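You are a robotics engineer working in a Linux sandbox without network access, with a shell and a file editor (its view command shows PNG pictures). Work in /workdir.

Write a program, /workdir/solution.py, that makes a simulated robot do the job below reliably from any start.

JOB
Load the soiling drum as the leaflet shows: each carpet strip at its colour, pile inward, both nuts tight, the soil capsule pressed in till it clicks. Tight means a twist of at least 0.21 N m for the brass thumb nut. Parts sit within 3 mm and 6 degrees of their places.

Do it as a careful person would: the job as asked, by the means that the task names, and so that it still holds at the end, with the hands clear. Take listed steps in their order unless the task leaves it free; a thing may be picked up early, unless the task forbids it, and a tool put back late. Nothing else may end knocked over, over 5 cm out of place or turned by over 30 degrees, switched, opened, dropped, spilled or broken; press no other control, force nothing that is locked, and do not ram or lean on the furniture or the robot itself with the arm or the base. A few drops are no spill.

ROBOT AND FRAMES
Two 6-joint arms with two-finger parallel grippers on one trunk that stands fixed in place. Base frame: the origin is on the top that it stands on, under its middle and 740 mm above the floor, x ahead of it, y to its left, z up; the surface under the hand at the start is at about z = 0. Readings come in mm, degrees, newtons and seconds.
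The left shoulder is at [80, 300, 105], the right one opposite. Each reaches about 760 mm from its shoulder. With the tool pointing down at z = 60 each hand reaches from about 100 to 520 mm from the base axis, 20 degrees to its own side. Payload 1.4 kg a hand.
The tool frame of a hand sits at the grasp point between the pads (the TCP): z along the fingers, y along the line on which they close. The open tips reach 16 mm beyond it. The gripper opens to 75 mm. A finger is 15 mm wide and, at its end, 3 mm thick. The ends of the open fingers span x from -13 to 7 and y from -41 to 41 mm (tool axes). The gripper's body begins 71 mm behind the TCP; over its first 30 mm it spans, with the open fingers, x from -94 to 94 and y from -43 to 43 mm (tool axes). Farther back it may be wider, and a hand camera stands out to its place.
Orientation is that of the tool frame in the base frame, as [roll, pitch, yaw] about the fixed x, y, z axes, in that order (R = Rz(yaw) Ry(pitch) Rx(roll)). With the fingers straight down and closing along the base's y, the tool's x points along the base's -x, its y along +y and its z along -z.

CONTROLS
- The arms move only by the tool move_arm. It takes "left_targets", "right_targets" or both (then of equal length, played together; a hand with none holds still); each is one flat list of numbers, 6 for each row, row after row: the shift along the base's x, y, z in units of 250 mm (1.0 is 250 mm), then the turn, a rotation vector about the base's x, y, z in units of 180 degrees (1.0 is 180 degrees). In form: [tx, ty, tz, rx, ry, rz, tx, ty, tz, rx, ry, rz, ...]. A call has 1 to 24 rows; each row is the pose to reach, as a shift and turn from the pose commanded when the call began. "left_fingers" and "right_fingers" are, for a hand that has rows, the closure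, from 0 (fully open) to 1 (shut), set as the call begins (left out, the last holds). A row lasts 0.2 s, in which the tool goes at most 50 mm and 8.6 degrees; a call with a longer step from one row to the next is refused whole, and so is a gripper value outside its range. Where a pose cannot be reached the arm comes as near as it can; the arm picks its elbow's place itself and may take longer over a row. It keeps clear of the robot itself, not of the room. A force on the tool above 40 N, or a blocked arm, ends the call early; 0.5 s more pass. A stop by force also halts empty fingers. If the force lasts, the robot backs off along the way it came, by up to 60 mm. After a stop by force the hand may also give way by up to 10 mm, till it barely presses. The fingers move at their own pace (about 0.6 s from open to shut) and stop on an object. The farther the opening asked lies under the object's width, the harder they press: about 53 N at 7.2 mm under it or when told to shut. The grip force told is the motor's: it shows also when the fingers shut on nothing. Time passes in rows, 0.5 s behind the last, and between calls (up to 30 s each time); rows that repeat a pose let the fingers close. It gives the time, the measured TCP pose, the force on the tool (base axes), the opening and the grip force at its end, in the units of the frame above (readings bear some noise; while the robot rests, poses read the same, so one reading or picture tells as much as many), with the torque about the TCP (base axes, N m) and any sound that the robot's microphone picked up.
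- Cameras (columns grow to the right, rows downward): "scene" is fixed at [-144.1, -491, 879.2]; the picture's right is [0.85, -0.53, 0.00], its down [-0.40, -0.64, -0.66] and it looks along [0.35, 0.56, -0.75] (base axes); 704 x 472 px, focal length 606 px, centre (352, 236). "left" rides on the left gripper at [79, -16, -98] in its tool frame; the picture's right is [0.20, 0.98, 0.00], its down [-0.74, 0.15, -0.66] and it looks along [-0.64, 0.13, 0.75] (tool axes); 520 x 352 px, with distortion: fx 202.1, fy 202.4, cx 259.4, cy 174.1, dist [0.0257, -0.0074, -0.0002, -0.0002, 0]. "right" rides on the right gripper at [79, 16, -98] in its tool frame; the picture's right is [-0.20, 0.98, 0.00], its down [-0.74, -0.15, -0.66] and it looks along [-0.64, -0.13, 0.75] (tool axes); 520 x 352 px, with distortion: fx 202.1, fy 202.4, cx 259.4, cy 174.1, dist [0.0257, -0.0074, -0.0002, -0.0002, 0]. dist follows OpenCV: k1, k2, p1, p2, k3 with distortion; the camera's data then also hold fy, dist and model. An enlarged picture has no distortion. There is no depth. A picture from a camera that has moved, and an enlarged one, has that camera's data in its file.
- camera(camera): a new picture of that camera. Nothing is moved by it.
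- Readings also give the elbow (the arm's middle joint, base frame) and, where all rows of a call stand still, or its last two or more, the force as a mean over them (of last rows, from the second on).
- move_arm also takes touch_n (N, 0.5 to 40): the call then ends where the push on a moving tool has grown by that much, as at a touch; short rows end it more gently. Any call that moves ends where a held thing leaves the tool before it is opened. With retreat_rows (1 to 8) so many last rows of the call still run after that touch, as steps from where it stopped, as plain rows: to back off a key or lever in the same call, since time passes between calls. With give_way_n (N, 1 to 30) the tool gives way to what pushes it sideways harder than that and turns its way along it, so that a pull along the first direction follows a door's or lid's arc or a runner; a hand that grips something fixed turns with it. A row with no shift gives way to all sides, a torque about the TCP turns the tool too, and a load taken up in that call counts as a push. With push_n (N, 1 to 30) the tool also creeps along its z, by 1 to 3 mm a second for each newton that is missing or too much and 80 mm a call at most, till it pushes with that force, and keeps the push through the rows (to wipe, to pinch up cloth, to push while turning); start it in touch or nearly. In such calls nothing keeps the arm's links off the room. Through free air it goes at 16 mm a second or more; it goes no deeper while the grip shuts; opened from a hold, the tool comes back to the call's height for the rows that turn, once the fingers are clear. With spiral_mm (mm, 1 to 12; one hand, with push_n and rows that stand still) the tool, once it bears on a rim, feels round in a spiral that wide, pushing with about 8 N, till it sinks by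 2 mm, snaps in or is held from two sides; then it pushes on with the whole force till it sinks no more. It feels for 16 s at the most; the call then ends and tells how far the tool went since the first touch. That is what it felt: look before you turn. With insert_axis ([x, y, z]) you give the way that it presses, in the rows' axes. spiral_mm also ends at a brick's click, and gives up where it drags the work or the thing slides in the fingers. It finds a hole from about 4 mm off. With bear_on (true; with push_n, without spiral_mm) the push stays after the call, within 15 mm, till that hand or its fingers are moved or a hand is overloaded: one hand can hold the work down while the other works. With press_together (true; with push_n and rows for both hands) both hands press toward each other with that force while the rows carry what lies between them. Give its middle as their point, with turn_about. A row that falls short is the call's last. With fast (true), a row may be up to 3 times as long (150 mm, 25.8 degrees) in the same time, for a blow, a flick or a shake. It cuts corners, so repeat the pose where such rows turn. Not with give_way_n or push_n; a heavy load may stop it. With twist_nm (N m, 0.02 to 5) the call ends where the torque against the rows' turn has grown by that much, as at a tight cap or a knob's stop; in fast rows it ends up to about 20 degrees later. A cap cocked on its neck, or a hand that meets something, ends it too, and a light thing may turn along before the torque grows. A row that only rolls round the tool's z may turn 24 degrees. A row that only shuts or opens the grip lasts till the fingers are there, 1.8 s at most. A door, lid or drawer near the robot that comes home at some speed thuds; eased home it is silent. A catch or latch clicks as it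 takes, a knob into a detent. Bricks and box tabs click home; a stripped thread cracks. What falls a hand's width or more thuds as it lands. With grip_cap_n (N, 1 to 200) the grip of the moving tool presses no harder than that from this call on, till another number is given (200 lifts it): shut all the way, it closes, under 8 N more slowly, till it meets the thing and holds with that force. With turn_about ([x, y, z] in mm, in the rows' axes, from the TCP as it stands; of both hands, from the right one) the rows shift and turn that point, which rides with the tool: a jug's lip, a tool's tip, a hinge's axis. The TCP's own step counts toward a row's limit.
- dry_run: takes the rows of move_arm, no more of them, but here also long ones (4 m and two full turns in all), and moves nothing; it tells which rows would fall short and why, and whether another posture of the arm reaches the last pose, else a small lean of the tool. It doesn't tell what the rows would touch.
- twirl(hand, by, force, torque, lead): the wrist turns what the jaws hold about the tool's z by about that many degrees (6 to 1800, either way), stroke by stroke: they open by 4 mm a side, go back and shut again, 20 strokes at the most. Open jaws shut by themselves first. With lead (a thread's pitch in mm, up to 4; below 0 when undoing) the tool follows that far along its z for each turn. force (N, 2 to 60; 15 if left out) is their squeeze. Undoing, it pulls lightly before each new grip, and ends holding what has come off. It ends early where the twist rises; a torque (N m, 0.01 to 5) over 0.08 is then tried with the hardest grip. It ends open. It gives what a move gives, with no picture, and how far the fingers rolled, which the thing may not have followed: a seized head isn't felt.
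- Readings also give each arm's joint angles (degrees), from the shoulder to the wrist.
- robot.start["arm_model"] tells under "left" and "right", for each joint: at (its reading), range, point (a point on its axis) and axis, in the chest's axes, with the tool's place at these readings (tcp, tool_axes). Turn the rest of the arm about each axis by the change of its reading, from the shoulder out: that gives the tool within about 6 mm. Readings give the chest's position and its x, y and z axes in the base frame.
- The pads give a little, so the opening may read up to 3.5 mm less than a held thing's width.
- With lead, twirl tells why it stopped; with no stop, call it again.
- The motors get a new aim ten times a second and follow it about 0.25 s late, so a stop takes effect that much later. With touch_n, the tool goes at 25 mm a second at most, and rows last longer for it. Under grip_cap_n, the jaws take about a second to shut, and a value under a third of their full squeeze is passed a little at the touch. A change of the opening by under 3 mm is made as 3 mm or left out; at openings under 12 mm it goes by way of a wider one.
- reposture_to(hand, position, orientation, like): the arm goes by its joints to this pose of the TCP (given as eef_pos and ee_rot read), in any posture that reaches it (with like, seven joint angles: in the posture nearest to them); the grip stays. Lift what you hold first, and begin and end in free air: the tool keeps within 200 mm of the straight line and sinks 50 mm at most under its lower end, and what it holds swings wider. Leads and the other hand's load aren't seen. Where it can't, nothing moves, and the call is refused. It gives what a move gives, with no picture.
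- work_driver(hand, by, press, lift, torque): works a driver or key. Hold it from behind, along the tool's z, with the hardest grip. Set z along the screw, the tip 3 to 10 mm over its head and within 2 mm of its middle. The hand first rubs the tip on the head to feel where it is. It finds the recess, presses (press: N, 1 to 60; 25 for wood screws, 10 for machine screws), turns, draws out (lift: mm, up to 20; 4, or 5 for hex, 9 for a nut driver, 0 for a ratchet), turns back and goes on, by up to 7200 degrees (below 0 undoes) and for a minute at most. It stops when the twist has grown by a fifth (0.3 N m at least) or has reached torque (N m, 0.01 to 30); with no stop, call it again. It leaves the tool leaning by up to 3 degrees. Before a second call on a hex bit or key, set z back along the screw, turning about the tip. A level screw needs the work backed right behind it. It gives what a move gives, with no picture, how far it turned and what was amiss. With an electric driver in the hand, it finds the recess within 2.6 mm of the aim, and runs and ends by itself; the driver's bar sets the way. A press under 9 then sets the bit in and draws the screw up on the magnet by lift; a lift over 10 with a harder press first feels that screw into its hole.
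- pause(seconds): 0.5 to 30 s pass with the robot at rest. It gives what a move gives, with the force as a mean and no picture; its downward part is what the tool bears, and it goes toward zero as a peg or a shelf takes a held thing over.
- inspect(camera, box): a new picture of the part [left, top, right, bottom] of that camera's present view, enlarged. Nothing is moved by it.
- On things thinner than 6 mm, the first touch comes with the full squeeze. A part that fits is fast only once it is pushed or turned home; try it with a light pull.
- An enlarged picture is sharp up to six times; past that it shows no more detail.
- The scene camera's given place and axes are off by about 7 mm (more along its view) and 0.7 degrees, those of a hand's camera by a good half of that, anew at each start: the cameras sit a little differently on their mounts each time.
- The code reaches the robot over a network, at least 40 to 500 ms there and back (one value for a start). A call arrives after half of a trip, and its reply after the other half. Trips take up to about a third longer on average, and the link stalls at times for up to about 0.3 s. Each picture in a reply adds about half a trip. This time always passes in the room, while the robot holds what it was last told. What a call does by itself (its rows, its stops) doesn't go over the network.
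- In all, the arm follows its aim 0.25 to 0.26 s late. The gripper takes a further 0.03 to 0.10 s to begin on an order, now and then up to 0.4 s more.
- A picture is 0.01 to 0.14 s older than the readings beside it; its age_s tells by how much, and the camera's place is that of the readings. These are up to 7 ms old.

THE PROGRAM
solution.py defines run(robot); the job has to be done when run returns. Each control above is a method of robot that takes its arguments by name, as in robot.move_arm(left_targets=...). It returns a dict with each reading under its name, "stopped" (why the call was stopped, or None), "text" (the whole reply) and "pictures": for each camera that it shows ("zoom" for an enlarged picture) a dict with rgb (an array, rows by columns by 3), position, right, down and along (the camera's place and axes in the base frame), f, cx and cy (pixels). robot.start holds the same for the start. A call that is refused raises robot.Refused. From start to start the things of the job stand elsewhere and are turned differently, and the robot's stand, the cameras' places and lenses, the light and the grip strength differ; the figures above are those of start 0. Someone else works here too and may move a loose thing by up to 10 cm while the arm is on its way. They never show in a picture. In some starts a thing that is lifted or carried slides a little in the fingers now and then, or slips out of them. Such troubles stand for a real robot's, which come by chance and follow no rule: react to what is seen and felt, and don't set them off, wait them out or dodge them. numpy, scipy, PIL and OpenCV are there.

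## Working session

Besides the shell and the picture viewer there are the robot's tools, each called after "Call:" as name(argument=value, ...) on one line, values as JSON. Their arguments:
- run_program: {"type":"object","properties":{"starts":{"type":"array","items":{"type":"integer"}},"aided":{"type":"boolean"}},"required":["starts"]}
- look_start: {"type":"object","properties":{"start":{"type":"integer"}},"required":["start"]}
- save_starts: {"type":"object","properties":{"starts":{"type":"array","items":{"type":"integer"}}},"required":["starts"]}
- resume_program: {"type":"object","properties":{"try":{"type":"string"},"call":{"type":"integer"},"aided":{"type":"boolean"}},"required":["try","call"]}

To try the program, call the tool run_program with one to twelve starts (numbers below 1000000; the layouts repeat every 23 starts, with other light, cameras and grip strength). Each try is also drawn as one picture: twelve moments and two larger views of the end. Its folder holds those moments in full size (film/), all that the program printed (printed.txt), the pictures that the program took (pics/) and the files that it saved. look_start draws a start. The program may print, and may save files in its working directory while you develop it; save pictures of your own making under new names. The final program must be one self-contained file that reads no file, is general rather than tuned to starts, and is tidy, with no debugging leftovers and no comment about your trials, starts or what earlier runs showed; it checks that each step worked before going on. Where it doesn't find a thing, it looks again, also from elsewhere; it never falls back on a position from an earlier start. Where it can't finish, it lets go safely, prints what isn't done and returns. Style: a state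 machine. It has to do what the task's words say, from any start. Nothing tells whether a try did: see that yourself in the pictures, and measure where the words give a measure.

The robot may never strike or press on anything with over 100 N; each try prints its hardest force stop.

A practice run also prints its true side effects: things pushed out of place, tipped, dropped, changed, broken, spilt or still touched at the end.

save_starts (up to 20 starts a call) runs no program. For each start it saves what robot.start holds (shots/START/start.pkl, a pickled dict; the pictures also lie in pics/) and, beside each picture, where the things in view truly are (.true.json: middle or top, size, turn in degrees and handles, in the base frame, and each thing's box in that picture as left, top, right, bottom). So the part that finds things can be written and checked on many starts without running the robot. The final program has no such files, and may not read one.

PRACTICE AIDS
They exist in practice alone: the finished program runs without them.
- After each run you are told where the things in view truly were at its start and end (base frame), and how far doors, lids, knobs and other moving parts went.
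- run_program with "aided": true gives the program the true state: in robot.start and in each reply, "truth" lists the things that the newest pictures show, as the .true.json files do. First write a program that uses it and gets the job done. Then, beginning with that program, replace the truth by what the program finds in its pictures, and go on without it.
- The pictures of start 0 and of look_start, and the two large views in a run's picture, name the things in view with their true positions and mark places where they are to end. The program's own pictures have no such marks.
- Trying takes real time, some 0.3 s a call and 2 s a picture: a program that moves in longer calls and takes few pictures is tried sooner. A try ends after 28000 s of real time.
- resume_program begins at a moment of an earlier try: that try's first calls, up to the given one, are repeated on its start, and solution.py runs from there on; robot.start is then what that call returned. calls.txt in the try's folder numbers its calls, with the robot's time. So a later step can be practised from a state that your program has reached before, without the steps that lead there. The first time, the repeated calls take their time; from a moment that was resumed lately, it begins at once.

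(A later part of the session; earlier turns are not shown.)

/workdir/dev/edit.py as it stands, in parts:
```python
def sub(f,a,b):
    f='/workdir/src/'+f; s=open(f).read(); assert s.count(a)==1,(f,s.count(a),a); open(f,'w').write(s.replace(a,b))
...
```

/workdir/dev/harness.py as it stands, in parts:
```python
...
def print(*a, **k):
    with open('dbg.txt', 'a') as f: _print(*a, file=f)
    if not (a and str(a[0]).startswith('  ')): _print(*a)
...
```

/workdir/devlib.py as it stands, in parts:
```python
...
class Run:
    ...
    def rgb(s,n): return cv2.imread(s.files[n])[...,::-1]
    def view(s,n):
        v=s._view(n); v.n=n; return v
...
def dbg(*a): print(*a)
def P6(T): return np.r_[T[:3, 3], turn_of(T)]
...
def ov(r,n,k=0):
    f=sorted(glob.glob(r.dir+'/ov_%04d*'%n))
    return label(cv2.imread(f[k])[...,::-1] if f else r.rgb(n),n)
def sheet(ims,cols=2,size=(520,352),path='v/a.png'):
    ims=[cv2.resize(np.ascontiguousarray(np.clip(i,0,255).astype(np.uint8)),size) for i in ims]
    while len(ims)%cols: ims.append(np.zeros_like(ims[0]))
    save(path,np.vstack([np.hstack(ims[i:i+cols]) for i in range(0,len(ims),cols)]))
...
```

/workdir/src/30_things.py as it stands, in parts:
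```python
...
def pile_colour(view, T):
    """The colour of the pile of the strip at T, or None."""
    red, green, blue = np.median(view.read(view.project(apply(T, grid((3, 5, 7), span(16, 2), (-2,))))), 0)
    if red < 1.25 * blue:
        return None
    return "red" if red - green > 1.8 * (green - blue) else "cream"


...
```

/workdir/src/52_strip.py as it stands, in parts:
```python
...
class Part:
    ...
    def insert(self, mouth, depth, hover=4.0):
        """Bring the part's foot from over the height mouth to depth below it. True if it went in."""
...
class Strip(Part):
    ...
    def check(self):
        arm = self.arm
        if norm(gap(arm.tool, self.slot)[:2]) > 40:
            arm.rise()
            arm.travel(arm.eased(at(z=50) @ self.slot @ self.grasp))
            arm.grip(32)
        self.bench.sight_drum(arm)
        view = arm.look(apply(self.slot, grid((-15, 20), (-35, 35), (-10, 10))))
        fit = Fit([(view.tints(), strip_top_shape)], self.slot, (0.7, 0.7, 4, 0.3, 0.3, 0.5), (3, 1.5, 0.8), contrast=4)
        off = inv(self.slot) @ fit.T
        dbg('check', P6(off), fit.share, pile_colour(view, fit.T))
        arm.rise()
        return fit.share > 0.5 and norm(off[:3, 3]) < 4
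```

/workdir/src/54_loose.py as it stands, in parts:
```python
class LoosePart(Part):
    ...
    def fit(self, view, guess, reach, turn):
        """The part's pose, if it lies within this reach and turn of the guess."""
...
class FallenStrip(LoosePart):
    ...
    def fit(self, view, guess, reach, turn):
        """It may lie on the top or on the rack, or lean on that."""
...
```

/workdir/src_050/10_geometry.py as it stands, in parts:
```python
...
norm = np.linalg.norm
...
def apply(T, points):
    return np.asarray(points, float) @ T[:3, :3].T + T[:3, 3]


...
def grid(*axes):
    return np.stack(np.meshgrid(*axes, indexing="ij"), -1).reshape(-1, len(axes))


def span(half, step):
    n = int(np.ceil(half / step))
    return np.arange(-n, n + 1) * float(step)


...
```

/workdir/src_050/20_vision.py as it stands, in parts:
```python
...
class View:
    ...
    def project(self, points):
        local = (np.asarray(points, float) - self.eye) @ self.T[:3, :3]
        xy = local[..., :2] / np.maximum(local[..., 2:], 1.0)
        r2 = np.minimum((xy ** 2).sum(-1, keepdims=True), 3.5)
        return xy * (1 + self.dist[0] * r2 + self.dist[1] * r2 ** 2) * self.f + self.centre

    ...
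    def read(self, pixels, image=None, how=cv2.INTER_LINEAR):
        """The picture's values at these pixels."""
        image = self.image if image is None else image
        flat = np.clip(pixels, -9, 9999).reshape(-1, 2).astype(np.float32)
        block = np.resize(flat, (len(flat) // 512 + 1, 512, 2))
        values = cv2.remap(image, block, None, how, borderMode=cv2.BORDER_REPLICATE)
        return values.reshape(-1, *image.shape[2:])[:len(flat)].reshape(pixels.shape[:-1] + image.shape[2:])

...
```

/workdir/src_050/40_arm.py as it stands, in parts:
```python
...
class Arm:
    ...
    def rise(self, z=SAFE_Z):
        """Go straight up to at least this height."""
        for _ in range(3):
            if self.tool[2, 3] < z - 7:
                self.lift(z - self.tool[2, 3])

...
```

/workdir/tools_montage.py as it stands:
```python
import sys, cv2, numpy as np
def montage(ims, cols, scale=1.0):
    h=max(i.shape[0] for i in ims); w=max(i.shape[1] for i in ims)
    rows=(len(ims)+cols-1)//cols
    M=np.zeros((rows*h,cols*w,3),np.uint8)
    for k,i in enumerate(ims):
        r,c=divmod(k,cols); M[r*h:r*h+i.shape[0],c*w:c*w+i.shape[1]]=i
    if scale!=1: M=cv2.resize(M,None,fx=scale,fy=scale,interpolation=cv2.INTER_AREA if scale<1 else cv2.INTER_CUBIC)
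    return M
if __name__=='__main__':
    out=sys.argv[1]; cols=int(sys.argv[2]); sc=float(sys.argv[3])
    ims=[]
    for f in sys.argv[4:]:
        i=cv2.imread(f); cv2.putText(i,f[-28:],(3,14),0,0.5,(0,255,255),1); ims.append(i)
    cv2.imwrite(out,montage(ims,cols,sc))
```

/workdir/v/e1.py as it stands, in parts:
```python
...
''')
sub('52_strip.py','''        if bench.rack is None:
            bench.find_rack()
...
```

```bash
cd /workdir && cat src/20_vision.py src/30_things.py
```

```text
# ---------------------------------------------------------------- pictures and outlines
# An outline is an array of edge samples in a thing's own frame. Each row holds a point, the
# edge's direction, a direction to its inner side, and the colour that grows toward that side.

ANY = (0, 0, 0)
RED = (1, -1, 0)
YELLOW = (0.5, 0.5, -1)
WARM = (1, 0, -1)
TAN = (0.15, 0, -0.85)
GREEN = (-1, 1, 0)
BLUE = (-0.8, -0.2, 0.4)
DARK = (-0.33, -0.33, -0.33)
PALE = (0.33, 0.33, 0.33)
GLARE = 245


def samples(points, along, inward, colour):
    return np.hstack(np.broadcast_arrays(*[np.atleast_2d(np.asarray(a, float))
                                           for a in (points, along, inward, colour)]))


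def placed(T, outline):
    R = T[:3, :3].T
    return samples(apply(T, outline[:, :3]), outline[:, 3:6] @ R, outline[:, 6:9] @ R, outline[:, 9:])


def line(a, b, inward, colour, count):
    a, b = np.array(a, float), np.array(b, float)
    return samples(np.linspace(a, b, count), unit(b - a), inward, colour)


def spokes(count):
    return np.array([heading(a) for a in (np.arange(count) + 0.5) * 360 / count])


def circle(radius, z, colour, count, hollow=False):
    out = spokes(count)
    return samples(out * radius + UP * z, np.cross(UP, out), out if hollow else -out, colour)


def cylinder(eye, radius, bottom, top, colour, count, hollow=False, sides=0):
    """The silhouette of an upright cylinder, or of a bore, from an eye above it."""
    out = spokes(count)
    facing = (out @ eye > radius) != hollow
    rim = circle(radius, top, colour, count, hollow)
    rim[facing, 2] = bottom
    parts = [rim]
    if sides and norm(eye[:2]) > 2 * radius:
        for way in (-1, 1):
            n = heading(bearing(eye) + way * np.degrees(np.arccos(radius / norm(eye[:2]))))
            parts.append(line(n * radius + UP * (bottom + 2), n * radius + UP * (top - 2), -n, colour, sides))
    return np.vstack(parts)


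def ball(eye, middle, radius, colour, count):
    ray = unit(eye - middle)
    a = unit(np.cross(ray, (0.1, 1, 0)))
    out = spokes(count)[:, :2] @ np.array([a, np.cross(ray, a)])
    sine = radius / norm(eye - middle)
    return samples(middle + radius * (out * np.sqrt(1 - sine ** 2) + ray * sine), np.cross(ray, out), -out, colour)


class View:
    """A picture with the pose of its camera."""

    def __init__(self, picture, T=None):
        self.image = picture["rgb"].astype(np.float32)
        self.size = np.array(self.image.shape[1::-1])
        self.f = np.array([picture["f"], picture.get("fy", picture["f"])])
        self.centre = np.array([picture["cx"], picture["cy"]]) - 0.5
        self.dist = np.array(picture.get("dist", np.zeros(5)), float)
        if T is None:
            axes = np.array([picture["right"], picture["down"], picture["along"]]).T
            T = pose(picture["position"], turn_of(axes))
        self.T = T

    @property
    def eye(self):
        return self.T[:3, 3]

    def tints(self, shade=0.0):
        """The same view with only this share of its light and shade."""
        view = copy.copy(self)
        smooth = cv2.GaussianBlur(self.image, (0, 0), 0.8)
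        view.image = shade * self.image + (1 - shade) * 300 * smooth / (smooth.sum(-1, keepdims=True) + 30)
        return view

    def project(self, points):
        local = (np.asarray(points, float) - self.eye) @ self.T[:3, :3]
        xy = local[..., :2] / np.maximum(local[..., 2:], 1.0)
        r2 = np.minimum((xy ** 2).sum(-1, keepdims=True), 3.5)
        return xy * (1 + self.dist[0] * r2 + self.dist[1] * r2 ** 2) * self.f + self.centre

    def rays(self, pixels):
        xy = (np.atleast_2d(pixels) - self.centre) / self.f
        r2 = (xy ** 2).sum(-1, keepdims=True)
        xy = xy / (1 + self.dist[0] * r2 + self.dist[1] * r2 ** 2)
        return np.c_[xy, np.ones(len(xy))] @ self.T[:3, :3].T

    def on_level(self, pixels, z):
        """Where the rays through these pixels meet the height z."""
        rays = self.rays(pixels)
        return self.eye + rays * ((z - self.eye[2]) / np.minimum(rays[:, 2], -1e-3))[:, None]

    def scale(self, point):
        """Pixels to the millimetre at this point."""
        return self.f[0] / max((np.asarray(point) - self.eye) @ self.T[:3, 2], 1.0)

    def inside(self, pixels, margin=3):
        return ((pixels >= margin) & (pixels <= self.size - 1 - margin)).all(-1)

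    def read(self, pixels, image=None, how=cv2.INTER_LINEAR):
        """The picture's values at these pixels."""
        image = self.image if image is None else image
        flat = np.clip(pixels, -9, 9999).reshape(-1, 2).astype(np.float32)
        block = np.resize(flat, (len(flat) // 512 + 1, 512, 2))
        values = cv2.remap(image, block, None, how, borderMode=cv2.BORDER_REPLICATE)
        return values.reshape(-1, *image.shape[2:])[:len(flat)].reshape(pixels.shape[:-1] + image.shape[2:])

    def normals(self, outline):
        """Pixels and inward picture normals of an outline in world axes."""
        pixels = self.project(outline[:, :3])
        along = unit(self.project(outline[:, :3] + 0.1 * outline[:, 3:6]) - pixels)
        normal = along[:, ::-1] * (1, -1)
        inward = self.project(outline[:, :3] + 0.1 * outline[:, 6:9]) - pixels
        return pixels, normal * np.where((normal * inward).sum(1) < 0, -1, 1)[:, None]

    def edges(self, outline, reach, contrast):
        """The best edge within reach pixels of each sample: seen, found, its pixel, its normal."""
        pixels, normal = self.normals(outline)
        steps = span(reach + 1.5, 0.5)
        across = pixels[:, None] + normal[:, None] * steps[None, :, None]
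        along = (normal[:, ::-1] * (1, -1))[:, None]
        profile = np.mean([self.read(across + along * k, how=cv2.INTER_CUBIC) for k in (-1.5, -0.5, 0.5, 1.5)], 0)
        rise = strength(profile[:, 4:] - profile[:, :-4], outline[:, None, 9:])
        steps = steps[2:-2]
        peak = (rise[:, 1:-1] >= rise[:, :-2]) & (rise[:, 1:-1] >= rise[:, 2:]) & (rise[:, 1:-1] > contrast)
        merit = np.where(peak, np.sqrt(np.abs(rise[:, 1:-1])) / (1 + (steps[1:-1] / reach) ** 2), 0)
        best = merit.argmax(1) + 1
        before, top, after = (rise[np.arange(len(best)), best + k] for k in (-1, 0, 1))
        offset = steps[best] + 0.25 * (before - after) / np.minimum(before - 2 * top + after, -1e-6)
        seen = self.inside(pixels) & (profile.min((1, 2)) < GLARE)
        return seen, seen & peak.any(1), pixels + normal * offset[:, None], normal


def strength(change, colour):
    return np.where(colour.any(-1), (change * colour).sum(-1), norm(change, axis=-1) * 0.6)


def search(view, shape, poses, step):
    """The one of these poses at which the shape's outline lies best on the picture's edges."""
    poses = np.array(poses)
    middle = poses[len(poses) // 2]
    outline = shape(apply(inv(middle), view.eye))
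    blur = max(0.8, 0.5 * step * view.scale(middle[:3, 3]))
    smooth = cv2.GaussianBlur(view.image, (0, 0), blur)
    slope_x = cv2.Sobel(smooth, cv2.CV_32F, 1, 0, scale=blur * 2.5 / 8)
    slope_y = cv2.Sobel(smooth, cv2.CV_32F, 0, 1, scale=blur * 2.5 / 8)
    scores = []
    for batch in np.array_split(poses, len(poses) // 500 + 1):
        def pixels_of(points):
            return view.project(points @ batch[:, :3, :3].transpose(0, 2, 1) + batch[:, None, :3, 3])
        pixels = pixels_of(outline[:, :3])
        normal = unit(pixels_of(outline[:, :3] + outline[:, 3:6]) - pixels)[..., ::-1] * (1, -1)
        inward = pixels_of(outline[:, :3] + 0.1 * outline[:, 6:9]) - pixels
        normal *= np.sign((normal * inward).sum(-1, keepdims=True))
        change = view.read(pixels, slope_x) * normal[..., :1] + view.read(pixels, slope_y) * normal[..., 1:]
        scores.append((np.tanh(strength(change, outline[:, 9:]) / 30) * view.inside(pixels)).mean(1))
    return poses[np.concatenate(scores).argmax()]


def around(T, step, x=0, y=0, z=0, yaws=(0,), rolls=(0,), pitches=(0,)):
    """Poses on a grid round T, in its own axes."""
    steps = grid(span(x, step), span(y, step), span(z, step), rolls, pitches, yaws)
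    poses = np.tile(np.eye(4), (len(steps), 1, 1))
    poses[:, :3, :3] = Rotation.from_euler("xyz", steps[:, 3:], degrees=True).as_matrix()
    poses[:, :3, 3] = steps[:, :3]
    return T @ poses


class Fit:
    """A pose fitted to the edges in one or more pictures, held to a guess by its spread."""

    def __init__(self, sights, guess, spread, reaches=(2.0, 1.0, 0.5), start=None, contrast=8):
        self.T = guess if start is None else start
        firmness = 1 / np.array(spread, float) ** 2
        for reach in reaches:
            matches = [self._match(view, shape, reach, contrast) for view, shape in sights]
            for _ in range(4):
                rows, errors, widths = (np.concatenate(a) for a in zip(*[self._errors(*m[1:]) for m in matches]))
                weights = 1 / (1 + (errors / widths) ** 2) ** 2
                off = inv(guess) @ self.T
                information = (rows.T * weights) @ rows + np.diag(firmness)
                pull = (rows.T * weights) @ errors + firmness * np.r_[off[:3, 3], turn_of(off)]
                step = -np.linalg.solve(information, pull)
                self.T = self.T @ pose(step[:3], step[3:])
        self.hits = int((np.abs(errors) < 1.5 * widths).sum())
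        self.share = self.hits / max(sum(m[0] for m in matches), 1)

    def _match(self, view, shape, reach, contrast):
        outline = shape(apply(inv(self.T), view.eye))
        reach = max(1.5, reach * view.scale(apply(self.T, outline[:, :3].mean(0))))
        seen, found, pixels, normals = view.edges(placed(self.T, outline), reach, contrast)
        return seen.sum(), view, outline[found, :3], pixels[found], normals[found], 0.2 + reach / 4

    def _errors(self, view, points, pixels, normals, width):
        def error(shift):
            return ((view.project(apply(self.T, points + shift)) - pixels) * normals).sum(1)
        errors = error(0)
        slope = np.stack([(error(0.01 * axis) - errors) / 0.01 for axis in np.eye(3)], 1)
        return np.c_[slope, np.radians(np.cross(points, slope))], errors, np.full(len(errors), width)
# ---------------------------------------------------------------- the parts' shapes

FLANGE_Z, FLANGE_R, MARK_R = 78.0, 98.0, 85.6
FLOOR_Z, SLOT_R, GUIDE_Z, COLLAR_R, COLLAR_Z = 6.0, 55.3, 77.0, 65.7, 81.5
STUD_R, STUD_TOP = 86.5, 122.0
STRIP_LENGTH, RACK_Z = 86.0, 91.0
TUMBLER_Z, CORE_R, BALL_R = 19.3, 16.0, 9.1
BALLS = np.array([UP * TUMBLER_Z + 14.5 * heading(60 * k) + UP * 10.25 * (-1) ** k for k in range(6)])
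RING_INNER, RING_OUTER, RING_HEIGHT = 69.5, 79.0, 16.0
LID_R, LID_TOP, KNOB_R, KNOB_TOP = 97.8, 8.5, 18.0, 33.2
LID_Z = FLANGE_Z + RING_HEIGHT
NUT_R, KNURL_Z, NUT_HEIGHT = 14.0, 7.8, 20.0
HEAD_R, HEAD_HEIGHT, SHANK_R, CAPSULE_LENGTH, HOLDER_Z = 13.15, 20.0, 8.9, 60.0, 64.0
RACK = {colour: [at(x, y, RACK_Z) for x in (46, 0, -46)] for colour, y in (("cream", 90), ("red", 0))}


def finger_shape(opening):
    def shape(eye):
        parts = []
        for way in (-1, 1):
            def point(thickness, z):
                return 6, way * (opening / 2 + thickness), z
            parts += [line(point(3.4, 12), point(7.1, -9), (0, -way, 0), DARK, 14),
                      line(point(8.5, -14), point(12.6, -24), (0, -way, 0), DARK, 8),
                      line(point(1.5, 15.6), point(2.1, 15.6), -UP, DARK, 4)]
        return np.vstack(parts)
    return shape


def drum_outline():
    """The flange's rim and marks, the collar, the walls' and guides' tops. The x axis points at a cream mark."""
    parts = [circle(FLANGE_R, FLANGE_Z, ANY, 72), circle(COLLAR_R, COLLAR_Z, PALE, 48, hollow=True)]
    for k in range(6):
        colour = RED if k % 2 else YELLOW
        edges = [line((61.6, -15, 0), (61.6, 15, 0), (-1, 0, 0), BLUE, 6)]
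        for way in (-1, 1):
            edges += [line((MARK_R + 5 * way, -14.5, 0), (MARK_R + 5 * way, 14.5, 0), (-way, 0, 0), colour, 10),
                      line((MARK_R - 3, 17 * way, 0), (MARK_R + 3, 17 * way, 0), (0, -way, 0), colour, 4),
                      line((50.2, 23 * way, -1.5), (50.2, 26.5 * way, -1.5), (1, 0, 0), PALE, 2),
                      line((54.5, 29.6 * way, 0), (56.3, 29.6 * way, 0), (0, -way, 0), PALE, 2)]
        parts.append(placed(rz(60 * k) @ at(z=FLANGE_Z), np.vstack(edges)))
    return np.vstack(parts)


DRUM_OUTLINE = drum_outline()


def drum_shape(eye):
    return DRUM_OUTLINE


def ringed_drum_shape(eye):
    """The drum, less what the seal ring hides."""
    points = DRUM_OUTLINE[:, :3]
    shares = np.linspace(0, RING_HEIGHT, 5)[:, None, None] / (eye[2] - FLANGE_Z)
    return DRUM_OUTLINE[norm((points + shares * (eye - points))[..., :2], axis=-1).min(0) > RING_OUTER + 2]


def stud_shape(eye):
    stud = cylinder(eye, 3.0, FLANGE_Z + 6, STUD_TOP - 1, ANY, 8, sides=10)
    return stud[stud[:, 2] > FLANGE_Z + 6]


def stud_tip_shape(eye):
    """What stands out of the lid."""
    stud = cylinder(eye, 2.9, LID_Z + LID_TOP, STUD_TOP - 1.1, ANY, 16, sides=8)
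    return np.vstack([stud[stud[:, 2] > LID_Z + LID_TOP], circle(1.95, STUD_TOP, ANY, 12)])


def studs_shape(eye):
    return np.vstack([placed(at(0, y), stud_shape(eye - (0, y, 0))) for y in (-STUD_R, STUD_R)])


def strip_edge_shape(eye):
    """A strip seen edge on. Its origin is the middle of the backing's top, x points the way the pile faces."""
    near = np.sign(eye[1])
    parts = [line((-1, 25 * near, -STRIP_LENGTH), (1, 25 * near, -STRIP_LENGTH), UP, WARM, 10),
             line((3, 19 * near, 3 - STRIP_LENGTH), (7, 19 * near, 3 - STRIP_LENGTH), UP, WARM, 3),
             line((3, -19.5 * near, -2.5), (7, -19.5 * near, -2.5), -UP, WARM, 4),
             line((-1.5, 23 * near, 0), (-1.5, 9 * near, 0), (1, 0, 0), WARM, 5)]
    for x in (-1.5, 1.5):
        parts.append(line((x, 25 * near, 1 - STRIP_LENGTH), (x, 25 * near, -3), (-x, 0, 0), WARM, 14))
    if eye[0] > 0:
        parts.append(line((-1, -25 * near, 0), (1, -25 * near, 0), -UP, WARM, 6))
    else:
        parts += [line((-1.5, 22 * near, -STRIP_LENGTH), (-1.5, -22 * near, -STRIP_LENGTH), (1, 0, 0), WARM, 8),
                  line((9, 19 * near, 6 - STRIP_LENGTH), (9, 19 * near, -6), (-1, 0, 0), WARM, 8)]
    return np.vstack(parts)


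def strip_top_shape(eye):
    parts = []
    for way in (-1, 1):
        parts.append(line((-1, 25 * way, 0), (1, 25 * way, 0), (0, -way, 0), WARM, 4))
    z = 0 if eye[0] > 0 else FLANGE_Z - FLOOR_Z - STRIP_LENGTH
    return np.vstack(parts + [line((-1.5, -20, z), (-1.5, 20, z), (1, 0, 0), WARM, 10)])


def strip_face_shape(eye):
    """The upper part of a strip, seen from before or behind."""
    far = -1.5 * np.sign(eye[0])
    parts = [line((far, -23, 0), (far, 23, 0), (-far, 0, 0), WARM, 12)]
    for way in (-1, 1):
        x = far if eye[1] * way > 25 else -far
        parts.append(line((x, 25 * way, -2), (x, 25 * way, -30), (0, -way, 0), TAN, 8))
    return np.vstack(parts)


def flat_strip_shape(eye, pile_up=False):
    """The rim of a strip that lies on a face. The origin is the backing's middle, x runs along it, z up."""
    parts = []
    for angle, out, pile, half in ((0, 43, 40, 18), (90, 25, 19.5, 37), (180, 43, 40, 18), (270, 25, 19.5, 37)):
        corners = [(out, -1.5), (out, 1.5), (pile, 9.5 if pile_up else 0)]
        x, z = max(corners, key=lambda corner: (corner[0] - eye @ heading(angle)) / (eye[2] - corner[1]))
        parts.append(placed(rz(angle), line((x, -half, z), (x, half, z), (-1, 0, 0), WARM, half // 3)))
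    return np.vstack(parts)


def speckle(view, T):
    """How grainy the upper face of the flat strip at T is. The pile is, the back is not."""
    patch = view.read(view.project(apply(T, grid(span(24, 2), span(10, 2), (5,)))), view.image.mean(-1))
    return np.median(np.abs(np.diff(patch))) / patch.mean()


def pile_colour(view, T):
    """The colour of the pile of the strip at T, or None."""
    red, green, blue = np.median(view.read(view.project(apply(T, grid((3, 5, 7), span(16, 2), (-2,))))), 0)
    if red < 1.25 * blue:
        return None
    return "red" if red - green > 1.8 * (green - blue) else "cream"


def rack_outline():
    """The six strips' backings and the red piles. The rack's x axis points the way the piles face."""
    parts = []
    for colour, places in RACK.items():
        for T in places:
            edges = [line((-1.5, -22, 0), (-1.5, 22, 0), -UP, ANY, 6)]
            for way in (-1, 1):
                edges.append(line((0, 25 * way, -3), (0, 25 * way, -36), (0, -way, 0), TAN, 4))
                if colour == "red":
                    edges.append(line((5, 20 * way, -5), (5, 20 * way, -30), (0, -way, 0), RED, 2))
            parts.append(placed(T, np.vstack(edges)))
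    return np.vstack(parts)


RACK_OUTLINE = rack_outline()


def rack_shape(eye):
    return RACK_OUTLINE


def tumbler_shape(eye):
    """The tumbler's balls. It stands on three; its x axis points at one of the upper ones."""
    parts = []
    for middle in BALLS:
        rim = ball(eye, middle, BALL_R, YELLOW, 20)
        rays = unit(rim[:, :3] - eye)
        for other, radius in [(UP * TUMBLER_Z, CORE_R)] + [(b, BALL_R - 0.1) for b in BALLS]:
            covered = norm(np.cross(rays, other - eye), axis=1) < radius
            if radius == CORE_R:
                covered &= norm(rim[:, :3] - eye, axis=1) > norm(other - eye) - 14
            rim, rays = rim[~covered], rays[~covered]
        parts.append(rim)
    return np.vstack(parts)


def ring_rim_shape(eye):
    return cylinder(eye, RING_OUTER, 0.3, RING_HEIGHT - 1, RED, 60)


def ring_shape(eye):
    return np.vstack([ring_rim_shape(eye), cylinder(eye, RING_INNER, 0.3, RING_HEIGHT - 1, RED, 60, hollow=True)])


def knob_shape(eye):
    return cylinder(eye, KNOB_R, LID_TOP, KNOB_TOP, DARK, 36, sides=6)


HOLE_OUTLINE = np.vstack([circle(6.2, LID_TOP, ANY, 20), circle(3.9, LID_TOP, ANY, 12)])


def holes_shape(eye):
    """The rims of the lid's holes, which lie on its y axis."""
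    return np.vstack([placed(at(0, y), HOLE_OUTLINE) for y in (-STUD_R, STUD_R)])


def near_hole_shape(eye):
    return placed(at(0, np.copysign(STUD_R, eye[1])), HOLE_OUTLINE)


def lid_body_shape(eye):
    return np.vstack([knob_shape(eye), circle(LID_R, 1.3, ANY, 60), circle(LID_R, LID_TOP, ANY, 60)])


def lid_shape(eye):
    return np.vstack([lid_body_shape(eye), holes_shape(eye)])


def nut_shape(eye):
    knurl = cylinder(eye, NUT_R, KNURL_Z, NUT_HEIGHT - 0.2, YELLOW, 60)
    return np.vstack([knurl, circle(3.3, NUT_HEIGHT - 0.9, ANY, 16), circle(4.2, NUT_HEIGHT, ANY, 16)])


def head_shape(eye):
    """The capsule's green head. The origin is the middle of its top."""
    return cylinder(eye, HEAD_R, 1.4 - HEAD_HEIGHT, -0.8, GREEN, 48, sides=3)


def capsule_shape(eye):
    shank = cylinder(eye, SHANK_R, 1.5 - CAPSULE_LENGTH, -HEAD_HEIGHT, ANY, 24, sides=10)
    return np.vstack([head_shape(eye), shank[shank[:, 2] < -32]])


# ---------------------------------------------------------------- finding things by colour

HUES = {"red": (-22, 11), "orange": (8, 29), "yellow": (29, 68), "green": (85, 170)}


def colour_mask(view, name, saturation=0.42, value=45):
    hsv = cv2.cvtColor(cv2.GaussianBlur(view.image, (0, 0), 0.8), cv2.COLOR_RGB2HSV)
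    low, high = HUES[name]
    return ((hsv[..., 0] - low) % 360 < high - low) & (hsv[..., 1] > saturation) & (hsv[..., 2] > value)


def dark_mask(view):
    grey = cv2.GaussianBlur(view.image, (0, 0), 0.8).max(-1)
    return grey < 0.55 * np.median(grey[:len(grey) // 2])


def warm_mask(view):
    """What is much warmer in tint than the top."""
    red, _, blue = cv2.GaussianBlur(view.image, (0, 0), 1.2).transpose(2, 0, 1)
    warmth = (red - blue) / (red + blue + 20)
    return warmth > np.percentile(warmth[:len(warmth) // 2], 15) + 0.175


def merged(mask, pixels):
    return cv2.morphologyEx(mask.astype(np.uint8), cv2.MORPH_CLOSE, np.ones((pixels, pixels), np.uint8))


def blobs(view, mask, z, least, most):
    """The mask's patches as points at the height z, those with a face between least and most mm2."""
    count, labels, stats, middles = cv2.connectedComponentsWithStats(mask.astype(np.uint8))
    found = []
    for i in range(1, count):
        middle = view.on_level(middles[i], z)[0]
        face = stats[i, cv2.CC_STAT_AREA] / view.scale(middle) ** 2
        if least < face < most and stats[i, cv2.CC_STAT_AREA] > 8 and on_bench(middle):
            found.append(view.on_level(np.argwhere(labels == i)[:, ::-1], z))
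    return found


def is_bare(view, point, radius):
    """Whether the view shows nothing but the plain top round this point."""
    pixels = view.project(point + np.vstack([spokes(36) * r for r in np.arange(2, radius, 4)]))
    detail = cv2.GaussianBlur(view.image, (0, 0), 1.5) - cv2.GaussianBlur(view.image, (0, 0), 5)
    return view.inside(pixels).all() and np.abs(view.read(pixels, detail)).max() < 9


def on_bench(point):
    """Whether a point lies in the part of the top that the arms can work on."""
    return -40 < point[0] < 600 and min(norm(point[:2] - (60, 300)), norm(point[:2] - (60, -300))) < 600


def find_drum(view):
    """Each red patch may be a mark; the drum is where rim and marks then fit."""
    fits = []
    for patch in blobs(view, colour_mask(view, "red"), FLANGE_Z, 90, 600):
        middle = patch.mean(0)
        across = bearing(np.linalg.eigh(np.cov(patch[:, :2].T))[1][:, 0])
        for yaw in (across, across + 180):
            poses = [pose(view.eye + (middle - view.eye) * (1 + further)) @ rz(yaw + turn)
                     @ pose(turn=(roll, pitch, 0)) @ at(MARK_R, 0, -FLANGE_Z)
                     for further, turn, roll, pitch in grid(span(0.18, 0.03), span(12, 3), span(3, 3), span(6, 3))]
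            start = search(view, drum_shape, poses, 4.0)
            fits.append(Fit([(view, drum_shape)], start, (20, 20, 20, 3, 3, 5), (6, 4, 3, 1.5, 1)))
    fits = [fit for fit in fits if fit.share > 0.5 and fit.hits > 100 and tilt_of(fit.T) < 10]
    return max(fits, key=lambda fit: fit.hits).T if fits else None


def find_rack(view):
    """The largest red patch is the row of red strips."""
    patches = blobs(view, colour_mask(view, "red", value=25), RACK_Z - 20, 700, 9000)
    if not patches:
        return None
    middle = max(patches, key=len).mean(0)
    coarse = search(view, rack_shape, around(at(*middle[:2]), 5, 55, 55, 0, span(178, 5)), 5)
    fine = search(view, rack_shape, around(coarse, 2, 10, 6, 8, span(4, 2)), 2)
    fit = Fit([(view, rack_shape)], fine, (10, 10, 5, 1, 1, 3), (4, 3, 2))
    dbg('rack', P6(coarse), P6(fit.T), fit.hits, fit.share)
    return fit.T if fit.share > 0.55 and fit.hits > 50 else None
```

```bash
cd /workdir && cat devlib.py | head -80; cat v/chk.py; for s in 433 437; do echo "=== $s"; grep -v "stopped\|every row\|would fall\|stops so far" runs/054_start$s/dbg.txt | grep -n "TRUTH\|grasp\|place\|==\|fit" | tail -40 | cut -c1-230; done
```

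```text
import glob, pickle, sys, os
def source(parts=None):
    return '\n\n'.join(open(f).read() for f in sorted(glob.glob('/workdir/src/[0-9]*.py')))
exec(compile(source(),'core','exec'),globals())
np.set_printoptions(precision=2,suppress=True,linewidth=170)
from tools_montage import montage
def save(path,rgb): cv2.imwrite(path,np.ascontiguousarray(np.clip(rgb,0,255).astype(np.uint8)[...,::-1]))
def draw(view,outline=None,sc=2,col=(0,255,0),im=None,gain=1,pts=None):
    if im is None: im=cv2.resize(np.clip(view.image*gain,0,255).astype(np.uint8),None,fx=sc,fy=sc,interpolation=cv2.INTER_CUBIC)
    P=outline[:,:3] if outline is not None else pts
    if P is not None:
      for u in view.project(P):
        if np.abs(u).max()<2000: cv2.circle(im,tuple(np.round(((u+.5)*sc-.5)*16).astype(int)),14,col,-1,cv2.LINE_AA,4)
    return im
def show(view,shape,T,**k): return draw(view,placed(T,shape(apply(inv(T),view.eye))),**k)
class Run:
    def __init__(s,name):
        s.dir=glob.glob('/workdir/runs/'+name+'*')[0]; s.log=pickle.load(open(s.dir+'/log.pkl','rb'))
        s.meta={e[1]:e for e in s.log if e[0]=='view'}
        files=sorted(f for f in glob.glob(s.dir+'/pics/*.png') if not os.path.basename(f).startswith('000'))
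        ns=[e[1] for e in s.log if e[0]=='call' and e[2] in('camera','inspect')]
        s.files=dict(zip(ns[::-1],files[::-1]))
    def rgb(s,n): return cv2.imread(s.files[n])[...,::-1]
    def view(s,n):
        v=s._view(n); v.n=n; return v
    def _view(s,n):
        e=s.meta[n]; return View(dict(e[3],rgb=s.rgb(n)),e[2])
    def reply(s,n): return [e for e in s.log if e[0]=='call' and e[1]<=n and 'left_width' in e[4]][-1][4]
def dbg(*a): print(*a)
def P6(T): return np.r_[T[:3, 3], turn_of(T)]
def label(im,t):
    im=np.ascontiguousarray(im); cv2.putText(im,str(t),(3,14),0,0.5,(255,255,0),1); return im
def ov(r,n,k=0):
    f=sorted(glob.glob(r.dir+'/ov_%04d*'%n))
    return label(cv2.imread(f[k])[...,::-1] if f else r.rgb(n),n)
def sheet(ims,cols=2,size=(520,352),path='v/a.png'):
    ims=[cv2.resize(np.ascontiguousarray(np.clip(i,0,255).astype(np.uint8)),size) for i in ims]
    while len(ims)%cols: ims.append(np.zeros_like(ims[0]))
    save(path,np.vstack([np.hstack(ims[i:i+cols]) for i in range(0,len(ims),cols)]))
def moves(r,side,a=0,b=1e9):
    for e in r.log:
        if e[0]=='call' and a<=e[1]<=b and side+'_width' in e[4] and e[2] not in('camera','inspect'):
            print(e[1],e[2][:5],len(e[3].get(side+'_targets',[]))//6,e[4]['t'],e[4][side+'_eef_pos'],e[4][side+'_ee_rot'],e[4][side+'_wrist_force'],e[4][side+'_torque'],e[4][side+'_width'],(e[4]['stopped'] or '')[:40])
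def fitdims(vs,mk,p0,T,reach=(4,2,1,.6,.4),spread=(10,10,.1,.3,.3,30),each=True,prior=.05):
    """each view gets its own xy shift; dims are shared"""
    p=np.array(p0,float); n=len(p); Ts=[T]*len(vs) if not isinstance(T,list) else list(T)
    for r in reach:
        for it in range(2):
            D=[]
            for i,v in enumerate(vs):
                f=Fit([(v,mk(p))],Ts[i],spread,(r,),contrast=5); Ts[i]=f.T
                eye=apply(inv(f.T),v.eye)
                D.append((eye,)+v.edges(placed(f.T,mk(p)(eye)),max(1.5,r*v.scale(f.T[:3,3])),5)+(f.share,))
            def res(q):
                return np.concatenate([((v.project(apply(Ts[i]@at(*q[n+2*i:n+2*i+2]),mk(q[:n])(d[0])[d[2],:3]))-d[3][d[2]])*d[4][d[2]]).sum(1) for i,(v,d) in enumerate(zip(vs,D))]+[(q[:n]-p0)*prior])
            q=least_squares(res,np.r_[p,np.zeros(2*len(vs))],loss='cauchy',f_scale=1).x; p=q[:n]; Ts=[Ts[i]@at(*q[n+2*i:n+2*i+2]) for i in range(len(vs))]
    print(p,[round(d[5],2) for d in D]); [print('   ',P6(t)) for t in Ts]
    return [show(v,mk(p),t,sc=1) for v,t in zip(vs,Ts)]
def fits(r,n): return [e for e in r.log if e[0]=='fit' and n in e[2]]
class UPk(pickle.Unpickler):
    def persistent_load(s,i): return None if i=='robot' else globals()[i[2:]]
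def load(r,pat,k=0):
    f=sorted(glob.glob(r.dir+'/state_'+pat))[k]; return UPk(open(f,'rb')).load()[0]
from devlib import *
import re,os
rows=[]
for d in sorted(glob.glob('runs/054_*')+glob.glob('runs/048_*')+glob.glob('runs/03[67]_*')):
    r=Run(os.path.basename(d))
    for l in open(d+'/dbg.txt'):
        m=re.match(r'\s+\[(\d+) \d+s\] check \[(.*)\] (\S+) (cream|red|None)$',l)
        if not m: continue
        n=int(m[1])
        if n not in r.meta: continue
        v=r.view(n); T=fits(r,n)[-1][4]
        c=v.read(v.project(apply(T,grid((0,),span(20,2),(0,)))))
        w=(c[:,0]-c[:,2])/(c[:,0]+c[:,2]+20)
        f=np.median(v.read(v.project(apply(T,grid((-18,-20),span(20,4),(-14,))))),0)
        rows.append((np.median(w),np.median(w)-(f[0]-f[2])/(f[0]+f[2]+20),d[5:],n,float(m[3]),m[4],float(m[2].split()[2])))
rows.sort()
for x in rows[:45]+rows[-2:]: print('%.2f %.2f %s %d %.2f %s %.1f'%x)
=== 433
120:  [218 366s] == recover red strip 3
121:  [218 366s] == find_fallen red strip 3
122:  [222 371s] fit red strip 3 [342.12 399.11  25.26   1.13   6.54   4.16] 6.63812851821329 29 0.81 0.190689
123:  [223 371s] grasp left True [329.33 397.89  38.14] 4.047469918043081 2.03042511823094
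124:  [223 371s] TRUTH [('red c', [352.0, 376.0, 33.0], -90, 90)]
125:  [223 371s] == draw_out red strip 3
126:red strip 3, draw_out: there is no free place to draw it to
127:  [243 397s] TRUTH [('red c', [352.0, 376.0, 33.0], -90, 90)]
128:  [243 397s] == recover red strip 3
129:  [245 400s] TRUTH [('red c', [352.0, 376.0, 33.0], -90, 90)]
130:  [245 400s] == find red strip 3
131:  [249 403s] fit red strip 3 [356.3  397.96   5.34  -9.93   0.96   3.51] 9.977461233750882 27 0.79 0.2399244
133:  [249 403s] TRUTH [('red c', [352.0, 376.0, 33.0], -90, 90)]
134:  [249 403s] == recover red strip 3
135:  [251 407s] TRUTH [('red c', [352.0, 376.0, 33.0], -90, 90)]
136:  [251 407s] == find red strip 3
137:  [255 410s] fit red strip 3 [362.02 404.84  -3.08  -0.44  -4.85   2.52] 4.864913173925679 30 0.83 0.24245384
139:  [255 410s] TRUTH [('red c', [352.0, 376.0, 33.0], -90, 90)]
140:  [255 410s] == recover red strip 3
141:  [257 413s] TRUTH [('red c', [352.0, 376.0, 33.0], -90, 90)]
142:  [257 413s] == find red strip 3
143:  [261 416s] fit red strip 3 [356.4  397.84   4.32  -9.9    0.11   3.37] 9.900194733261664 27 0.79 0.23146357
145:  [261 416s] TRUTH [('red c', [352.0, 376.0, 33.0], -90, 90)]
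146:  [261 416s] == recover red strip 3
147:  [263 420s] TRUTH [('red c', [352.0, 376.0, 33.0], -90, 90)]
148:  [263 420s] == find red strip 3
149:  [267 423s] fit red strip 3 [361.73 404.88  -2.87   0.38  -4.3    2.67] 4.315413301406446 32 0.89 0.22313277
151:  [267 423s] TRUTH [('red c', [352.0, 376.0, 33.0], -90, 90)]
152:  [267 423s] == recover red strip 3
153:  [269 427s] TRUTH [('red c', [352.0, 376.0, 33.0], -90, 90)]
154:  [269 427s] == find red strip 3
155:  [273 430s] fit red strip 3 [356.   397.99   4.6   -9.88   0.76   3.39] 9.91100559509197 27 0.79 0.23029552
157:  [273 430s] TRUTH [('red c', [352.0, 376.0, 33.0], -90, 90)]
158:  [273 430s] == recover red strip 3
159:  [275 433s] TRUTH [('red c', [352.0, 376.0, 33.0], -90, 90)]
160:  [275 433s] == find red strip 3
161:  [279 436s] fit red strip 3 [355.89 396.37   4.49 -10.22  -0.05   3.01] 10.217405527675284 27 0.79 0.24015772
163:  [279 436s] TRUTH [('red c', [352.0, 376.0, 33.0], -90, 90)]
164:  [279 436s] == stop red strip 3
166:  [280 439s] TRUTH [('red c', [352.0, 376.0, 33.0], -90, 90)]
=== 437
75:  [173 234s] grasp left True [430.64 217.19  20.76] -16.890835745995204 10.000000000000012
76:  [173 234s] TRUTH [('cream', [408.0, 221.0, 8.0], -109, 88)]
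77:  [173 234s] == draw_out cream strip 1
78:cream strip 1, draw_out: there is no free place to draw it to
79:  [193 258s] TRUTH [('cream', [408.0, 221.0, 8.0], -109, 88)]
80:  [193 258s] == recover cream strip 1
81:  [195 260s] TRUTH [('cream', [408.0, 221.0, 8.0], -109, 88)]
82:  [195 260s] == find cream strip 1
83:  [199 264s] fit cream strip 1 [404.72 225.04  12.01   5.31   1.75 -16.4 ] 5.571148242194037 33 0.92 0.0061572134
85:  [199 264s] TRUTH [('cream', [408.0, 221.0, 8.0], -109, 88)]
86:  [199 264s] == recover cream strip 1
87:  [201 268s] TRUTH [('cream', [408.0, 221.0, 8.0], -109, 88)]
88:  [201 268s] == find cream strip 1
89:  [205 271s] fit cream strip 1 [405.02 224.27  11.93   6.81   0.83 -16.58] 6.833114809226632 34 0.94 0.006560284
90:  [208 271s] grasp left True [419.38 220.64  19.38] -16.49721690988197 25.999999999999996
91:  [208 271s] TRUTH [('cream', [408.0, 221.0, 8.0], -109, 88)]
92:  [208 271s] == draw_out cream strip 1
93:cream strip 1, draw_out: there is no free place to draw it to
94:  [228 294s] TRUTH [('cream', [408.0, 221.0, 8.0], -109, 88)]
96:  [228 294s] == find cream strip 2
98:  [231 299s] == pick cream strip 2
100:  [239 312s] == place cream strip 2
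106:  [252 334s] == check cream strip 2
109:  [255 336s] == secure cream strip 2
110:  [255 336s] == find cream strip 3
112:  [258 339s] == pick cream strip 3
114:  [266 353s] == place cream strip 3
120:  [280 375s] == check cream strip 3
123:  [283 377s] == secure cream strip 3
124:  [283 377s] == find red strip 1
126:  [286 382s] == pick red strip 1
128:  [292 393s] == place red strip 1
134:  [306 414s] == check red strip 1
137:  [309 416s] == secure red strip 1
138:  [309 416s] == find red strip 2
140:  [312 420s] == pick red strip 2
144:red strip 2, place: dropped
145:  [324 440s] == recover red strip 2
146:  [327 444s] == check red strip 2
150:  [332 450s] == stop 
```

```bash
cd /workdir && python3 - <<'E'
import sys; sys.path.insert(0,'dev')
from edit import *
sub('52_strip.py','''        dbg('check', P6(off), fit.share, pile_colour(view, fit.T))
        arm.rise()
        return fit.share > 0.5 and norm(off[:3, 3]) < 4''','''        top = view.read(view.project(apply(fit.T, grid((0,), span(20, 2), (0,)))))
        dbg('check', P6(off), fit.share, pile_colour(view, fit.T), np.median(warmth(top)))
        arm.rise()
        return fit.share > 0.5 and norm(off[:3, 3]) < 4 and np.median(warmth(top)) > 0.11''')
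sub('30_things.py','''def warm_mask(view):
    """What is much warmer in tint than the top."""
    red, _, blue = cv2.GaussianBlur(view.image, (0, 0), 1.2).transpose(2, 0, 1)
    warmth = (red - blue) / (red + blue + 20)
    return warmth > np.percentile(warmth[:len(warmth) // 2], 15) + 0.175
''','''def warmth(rgb):
    return (rgb[..., 0] - rgb[..., 2]) / (rgb[..., 0] + rgb[..., 2] + 20)


def warm_mask(view):
    """What is much warmer in tint than the top."""
    tint = warmth(cv2.GaussianBlur(view.image, (0, 0), 1.2))
    return tint > np.percentile(tint[:len(tint) // 2], 15) + 0.175
''')
E
rm -f v/a.png; python3 - <<'E'
from devlib import *
r=Run('054_start433')
ims=[ov(r,222),ov(r,249),ov(r,255)]
for s in (440,441,439):
    q=Run('054_start%d'%s)
    import re
    L=[l for l in open(q.dir+'/dbg.txt') if 'fit ' in l and 'strip' in l]
    for l in L[:4]: print(s,l.strip()[:150])
    n=int(re.match(r'\s+\[(\d+)',L[0])[1]); ims.append(ov(q,n))
sheet(ims,2)
E
```

```text
440 [199 302s] fit red strip 3 [332.79 265.56  47.53   8.8   39.88 -14.63] 40.719335443958784 15 0.42 0.12339546
440 [200 302s] fit red strip 3 [347.73 377.05   8.94 -12.06  -1.93   5.33] 12.209317707850127 27 0.75 0.14740734
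440 [218 326s] fit red strip 3 [333.7  264.54  40.71  -7.04  44.59  -8.1 ] 45.105964487257324 30 0.83 0.14398803
440 [219 326s] fit red strip 3 [346.19 376.55   8.57 -12.32  -0.81   5.43] 12.344238572555472 25 0.69 0.13510269
441 [228 424s] fit red strip 3 [275.72  48.09  32.02  13.69  -4.52  42.63] 14.081211959310812 17 0.47 0.20975322
441 [229 424s] fit red strip 3 [360.08 364.36  13.55  -1.86  -1.73  -5.49] 2.5348544832001463 33 0.92 0.17072536
441 [247 454s] fit red strip 3 [279.73  44.88  28.01  13.16  -0.22  44.45] 12.82881901358882 12 0.33 0.26965633
441 [248 454s] fit red strip 3 [359.26 364.82  14.11  -2.08  -1.42  -5.34] 2.5210328861303752 34 0.94 0.1843814
439 [101 179s] fit cream strip 2 [395.63  55.99  30.47   2.99  24.62 -44.5 ] 24.173440458350555 20 0.56 0.3138105
439 [102 179s] fit cream strip 2 [420.66 268.36  32.7   -2.78  23.03  -4.72] 23.185634924961175 19 0.53 0.23492432
439 [105 183s] fit cream strip 2 [407.82 268.45  26.66   0.62   0.03  -4.2 ] 0.6222736368109107 33 0.92 0.1672514
439 [114 194s] fit cream strip 2 [403.27 268.57  28.88  -0.63   1.17  -4.22] 1.3225449476743252 35 0.97 0.22739707
```

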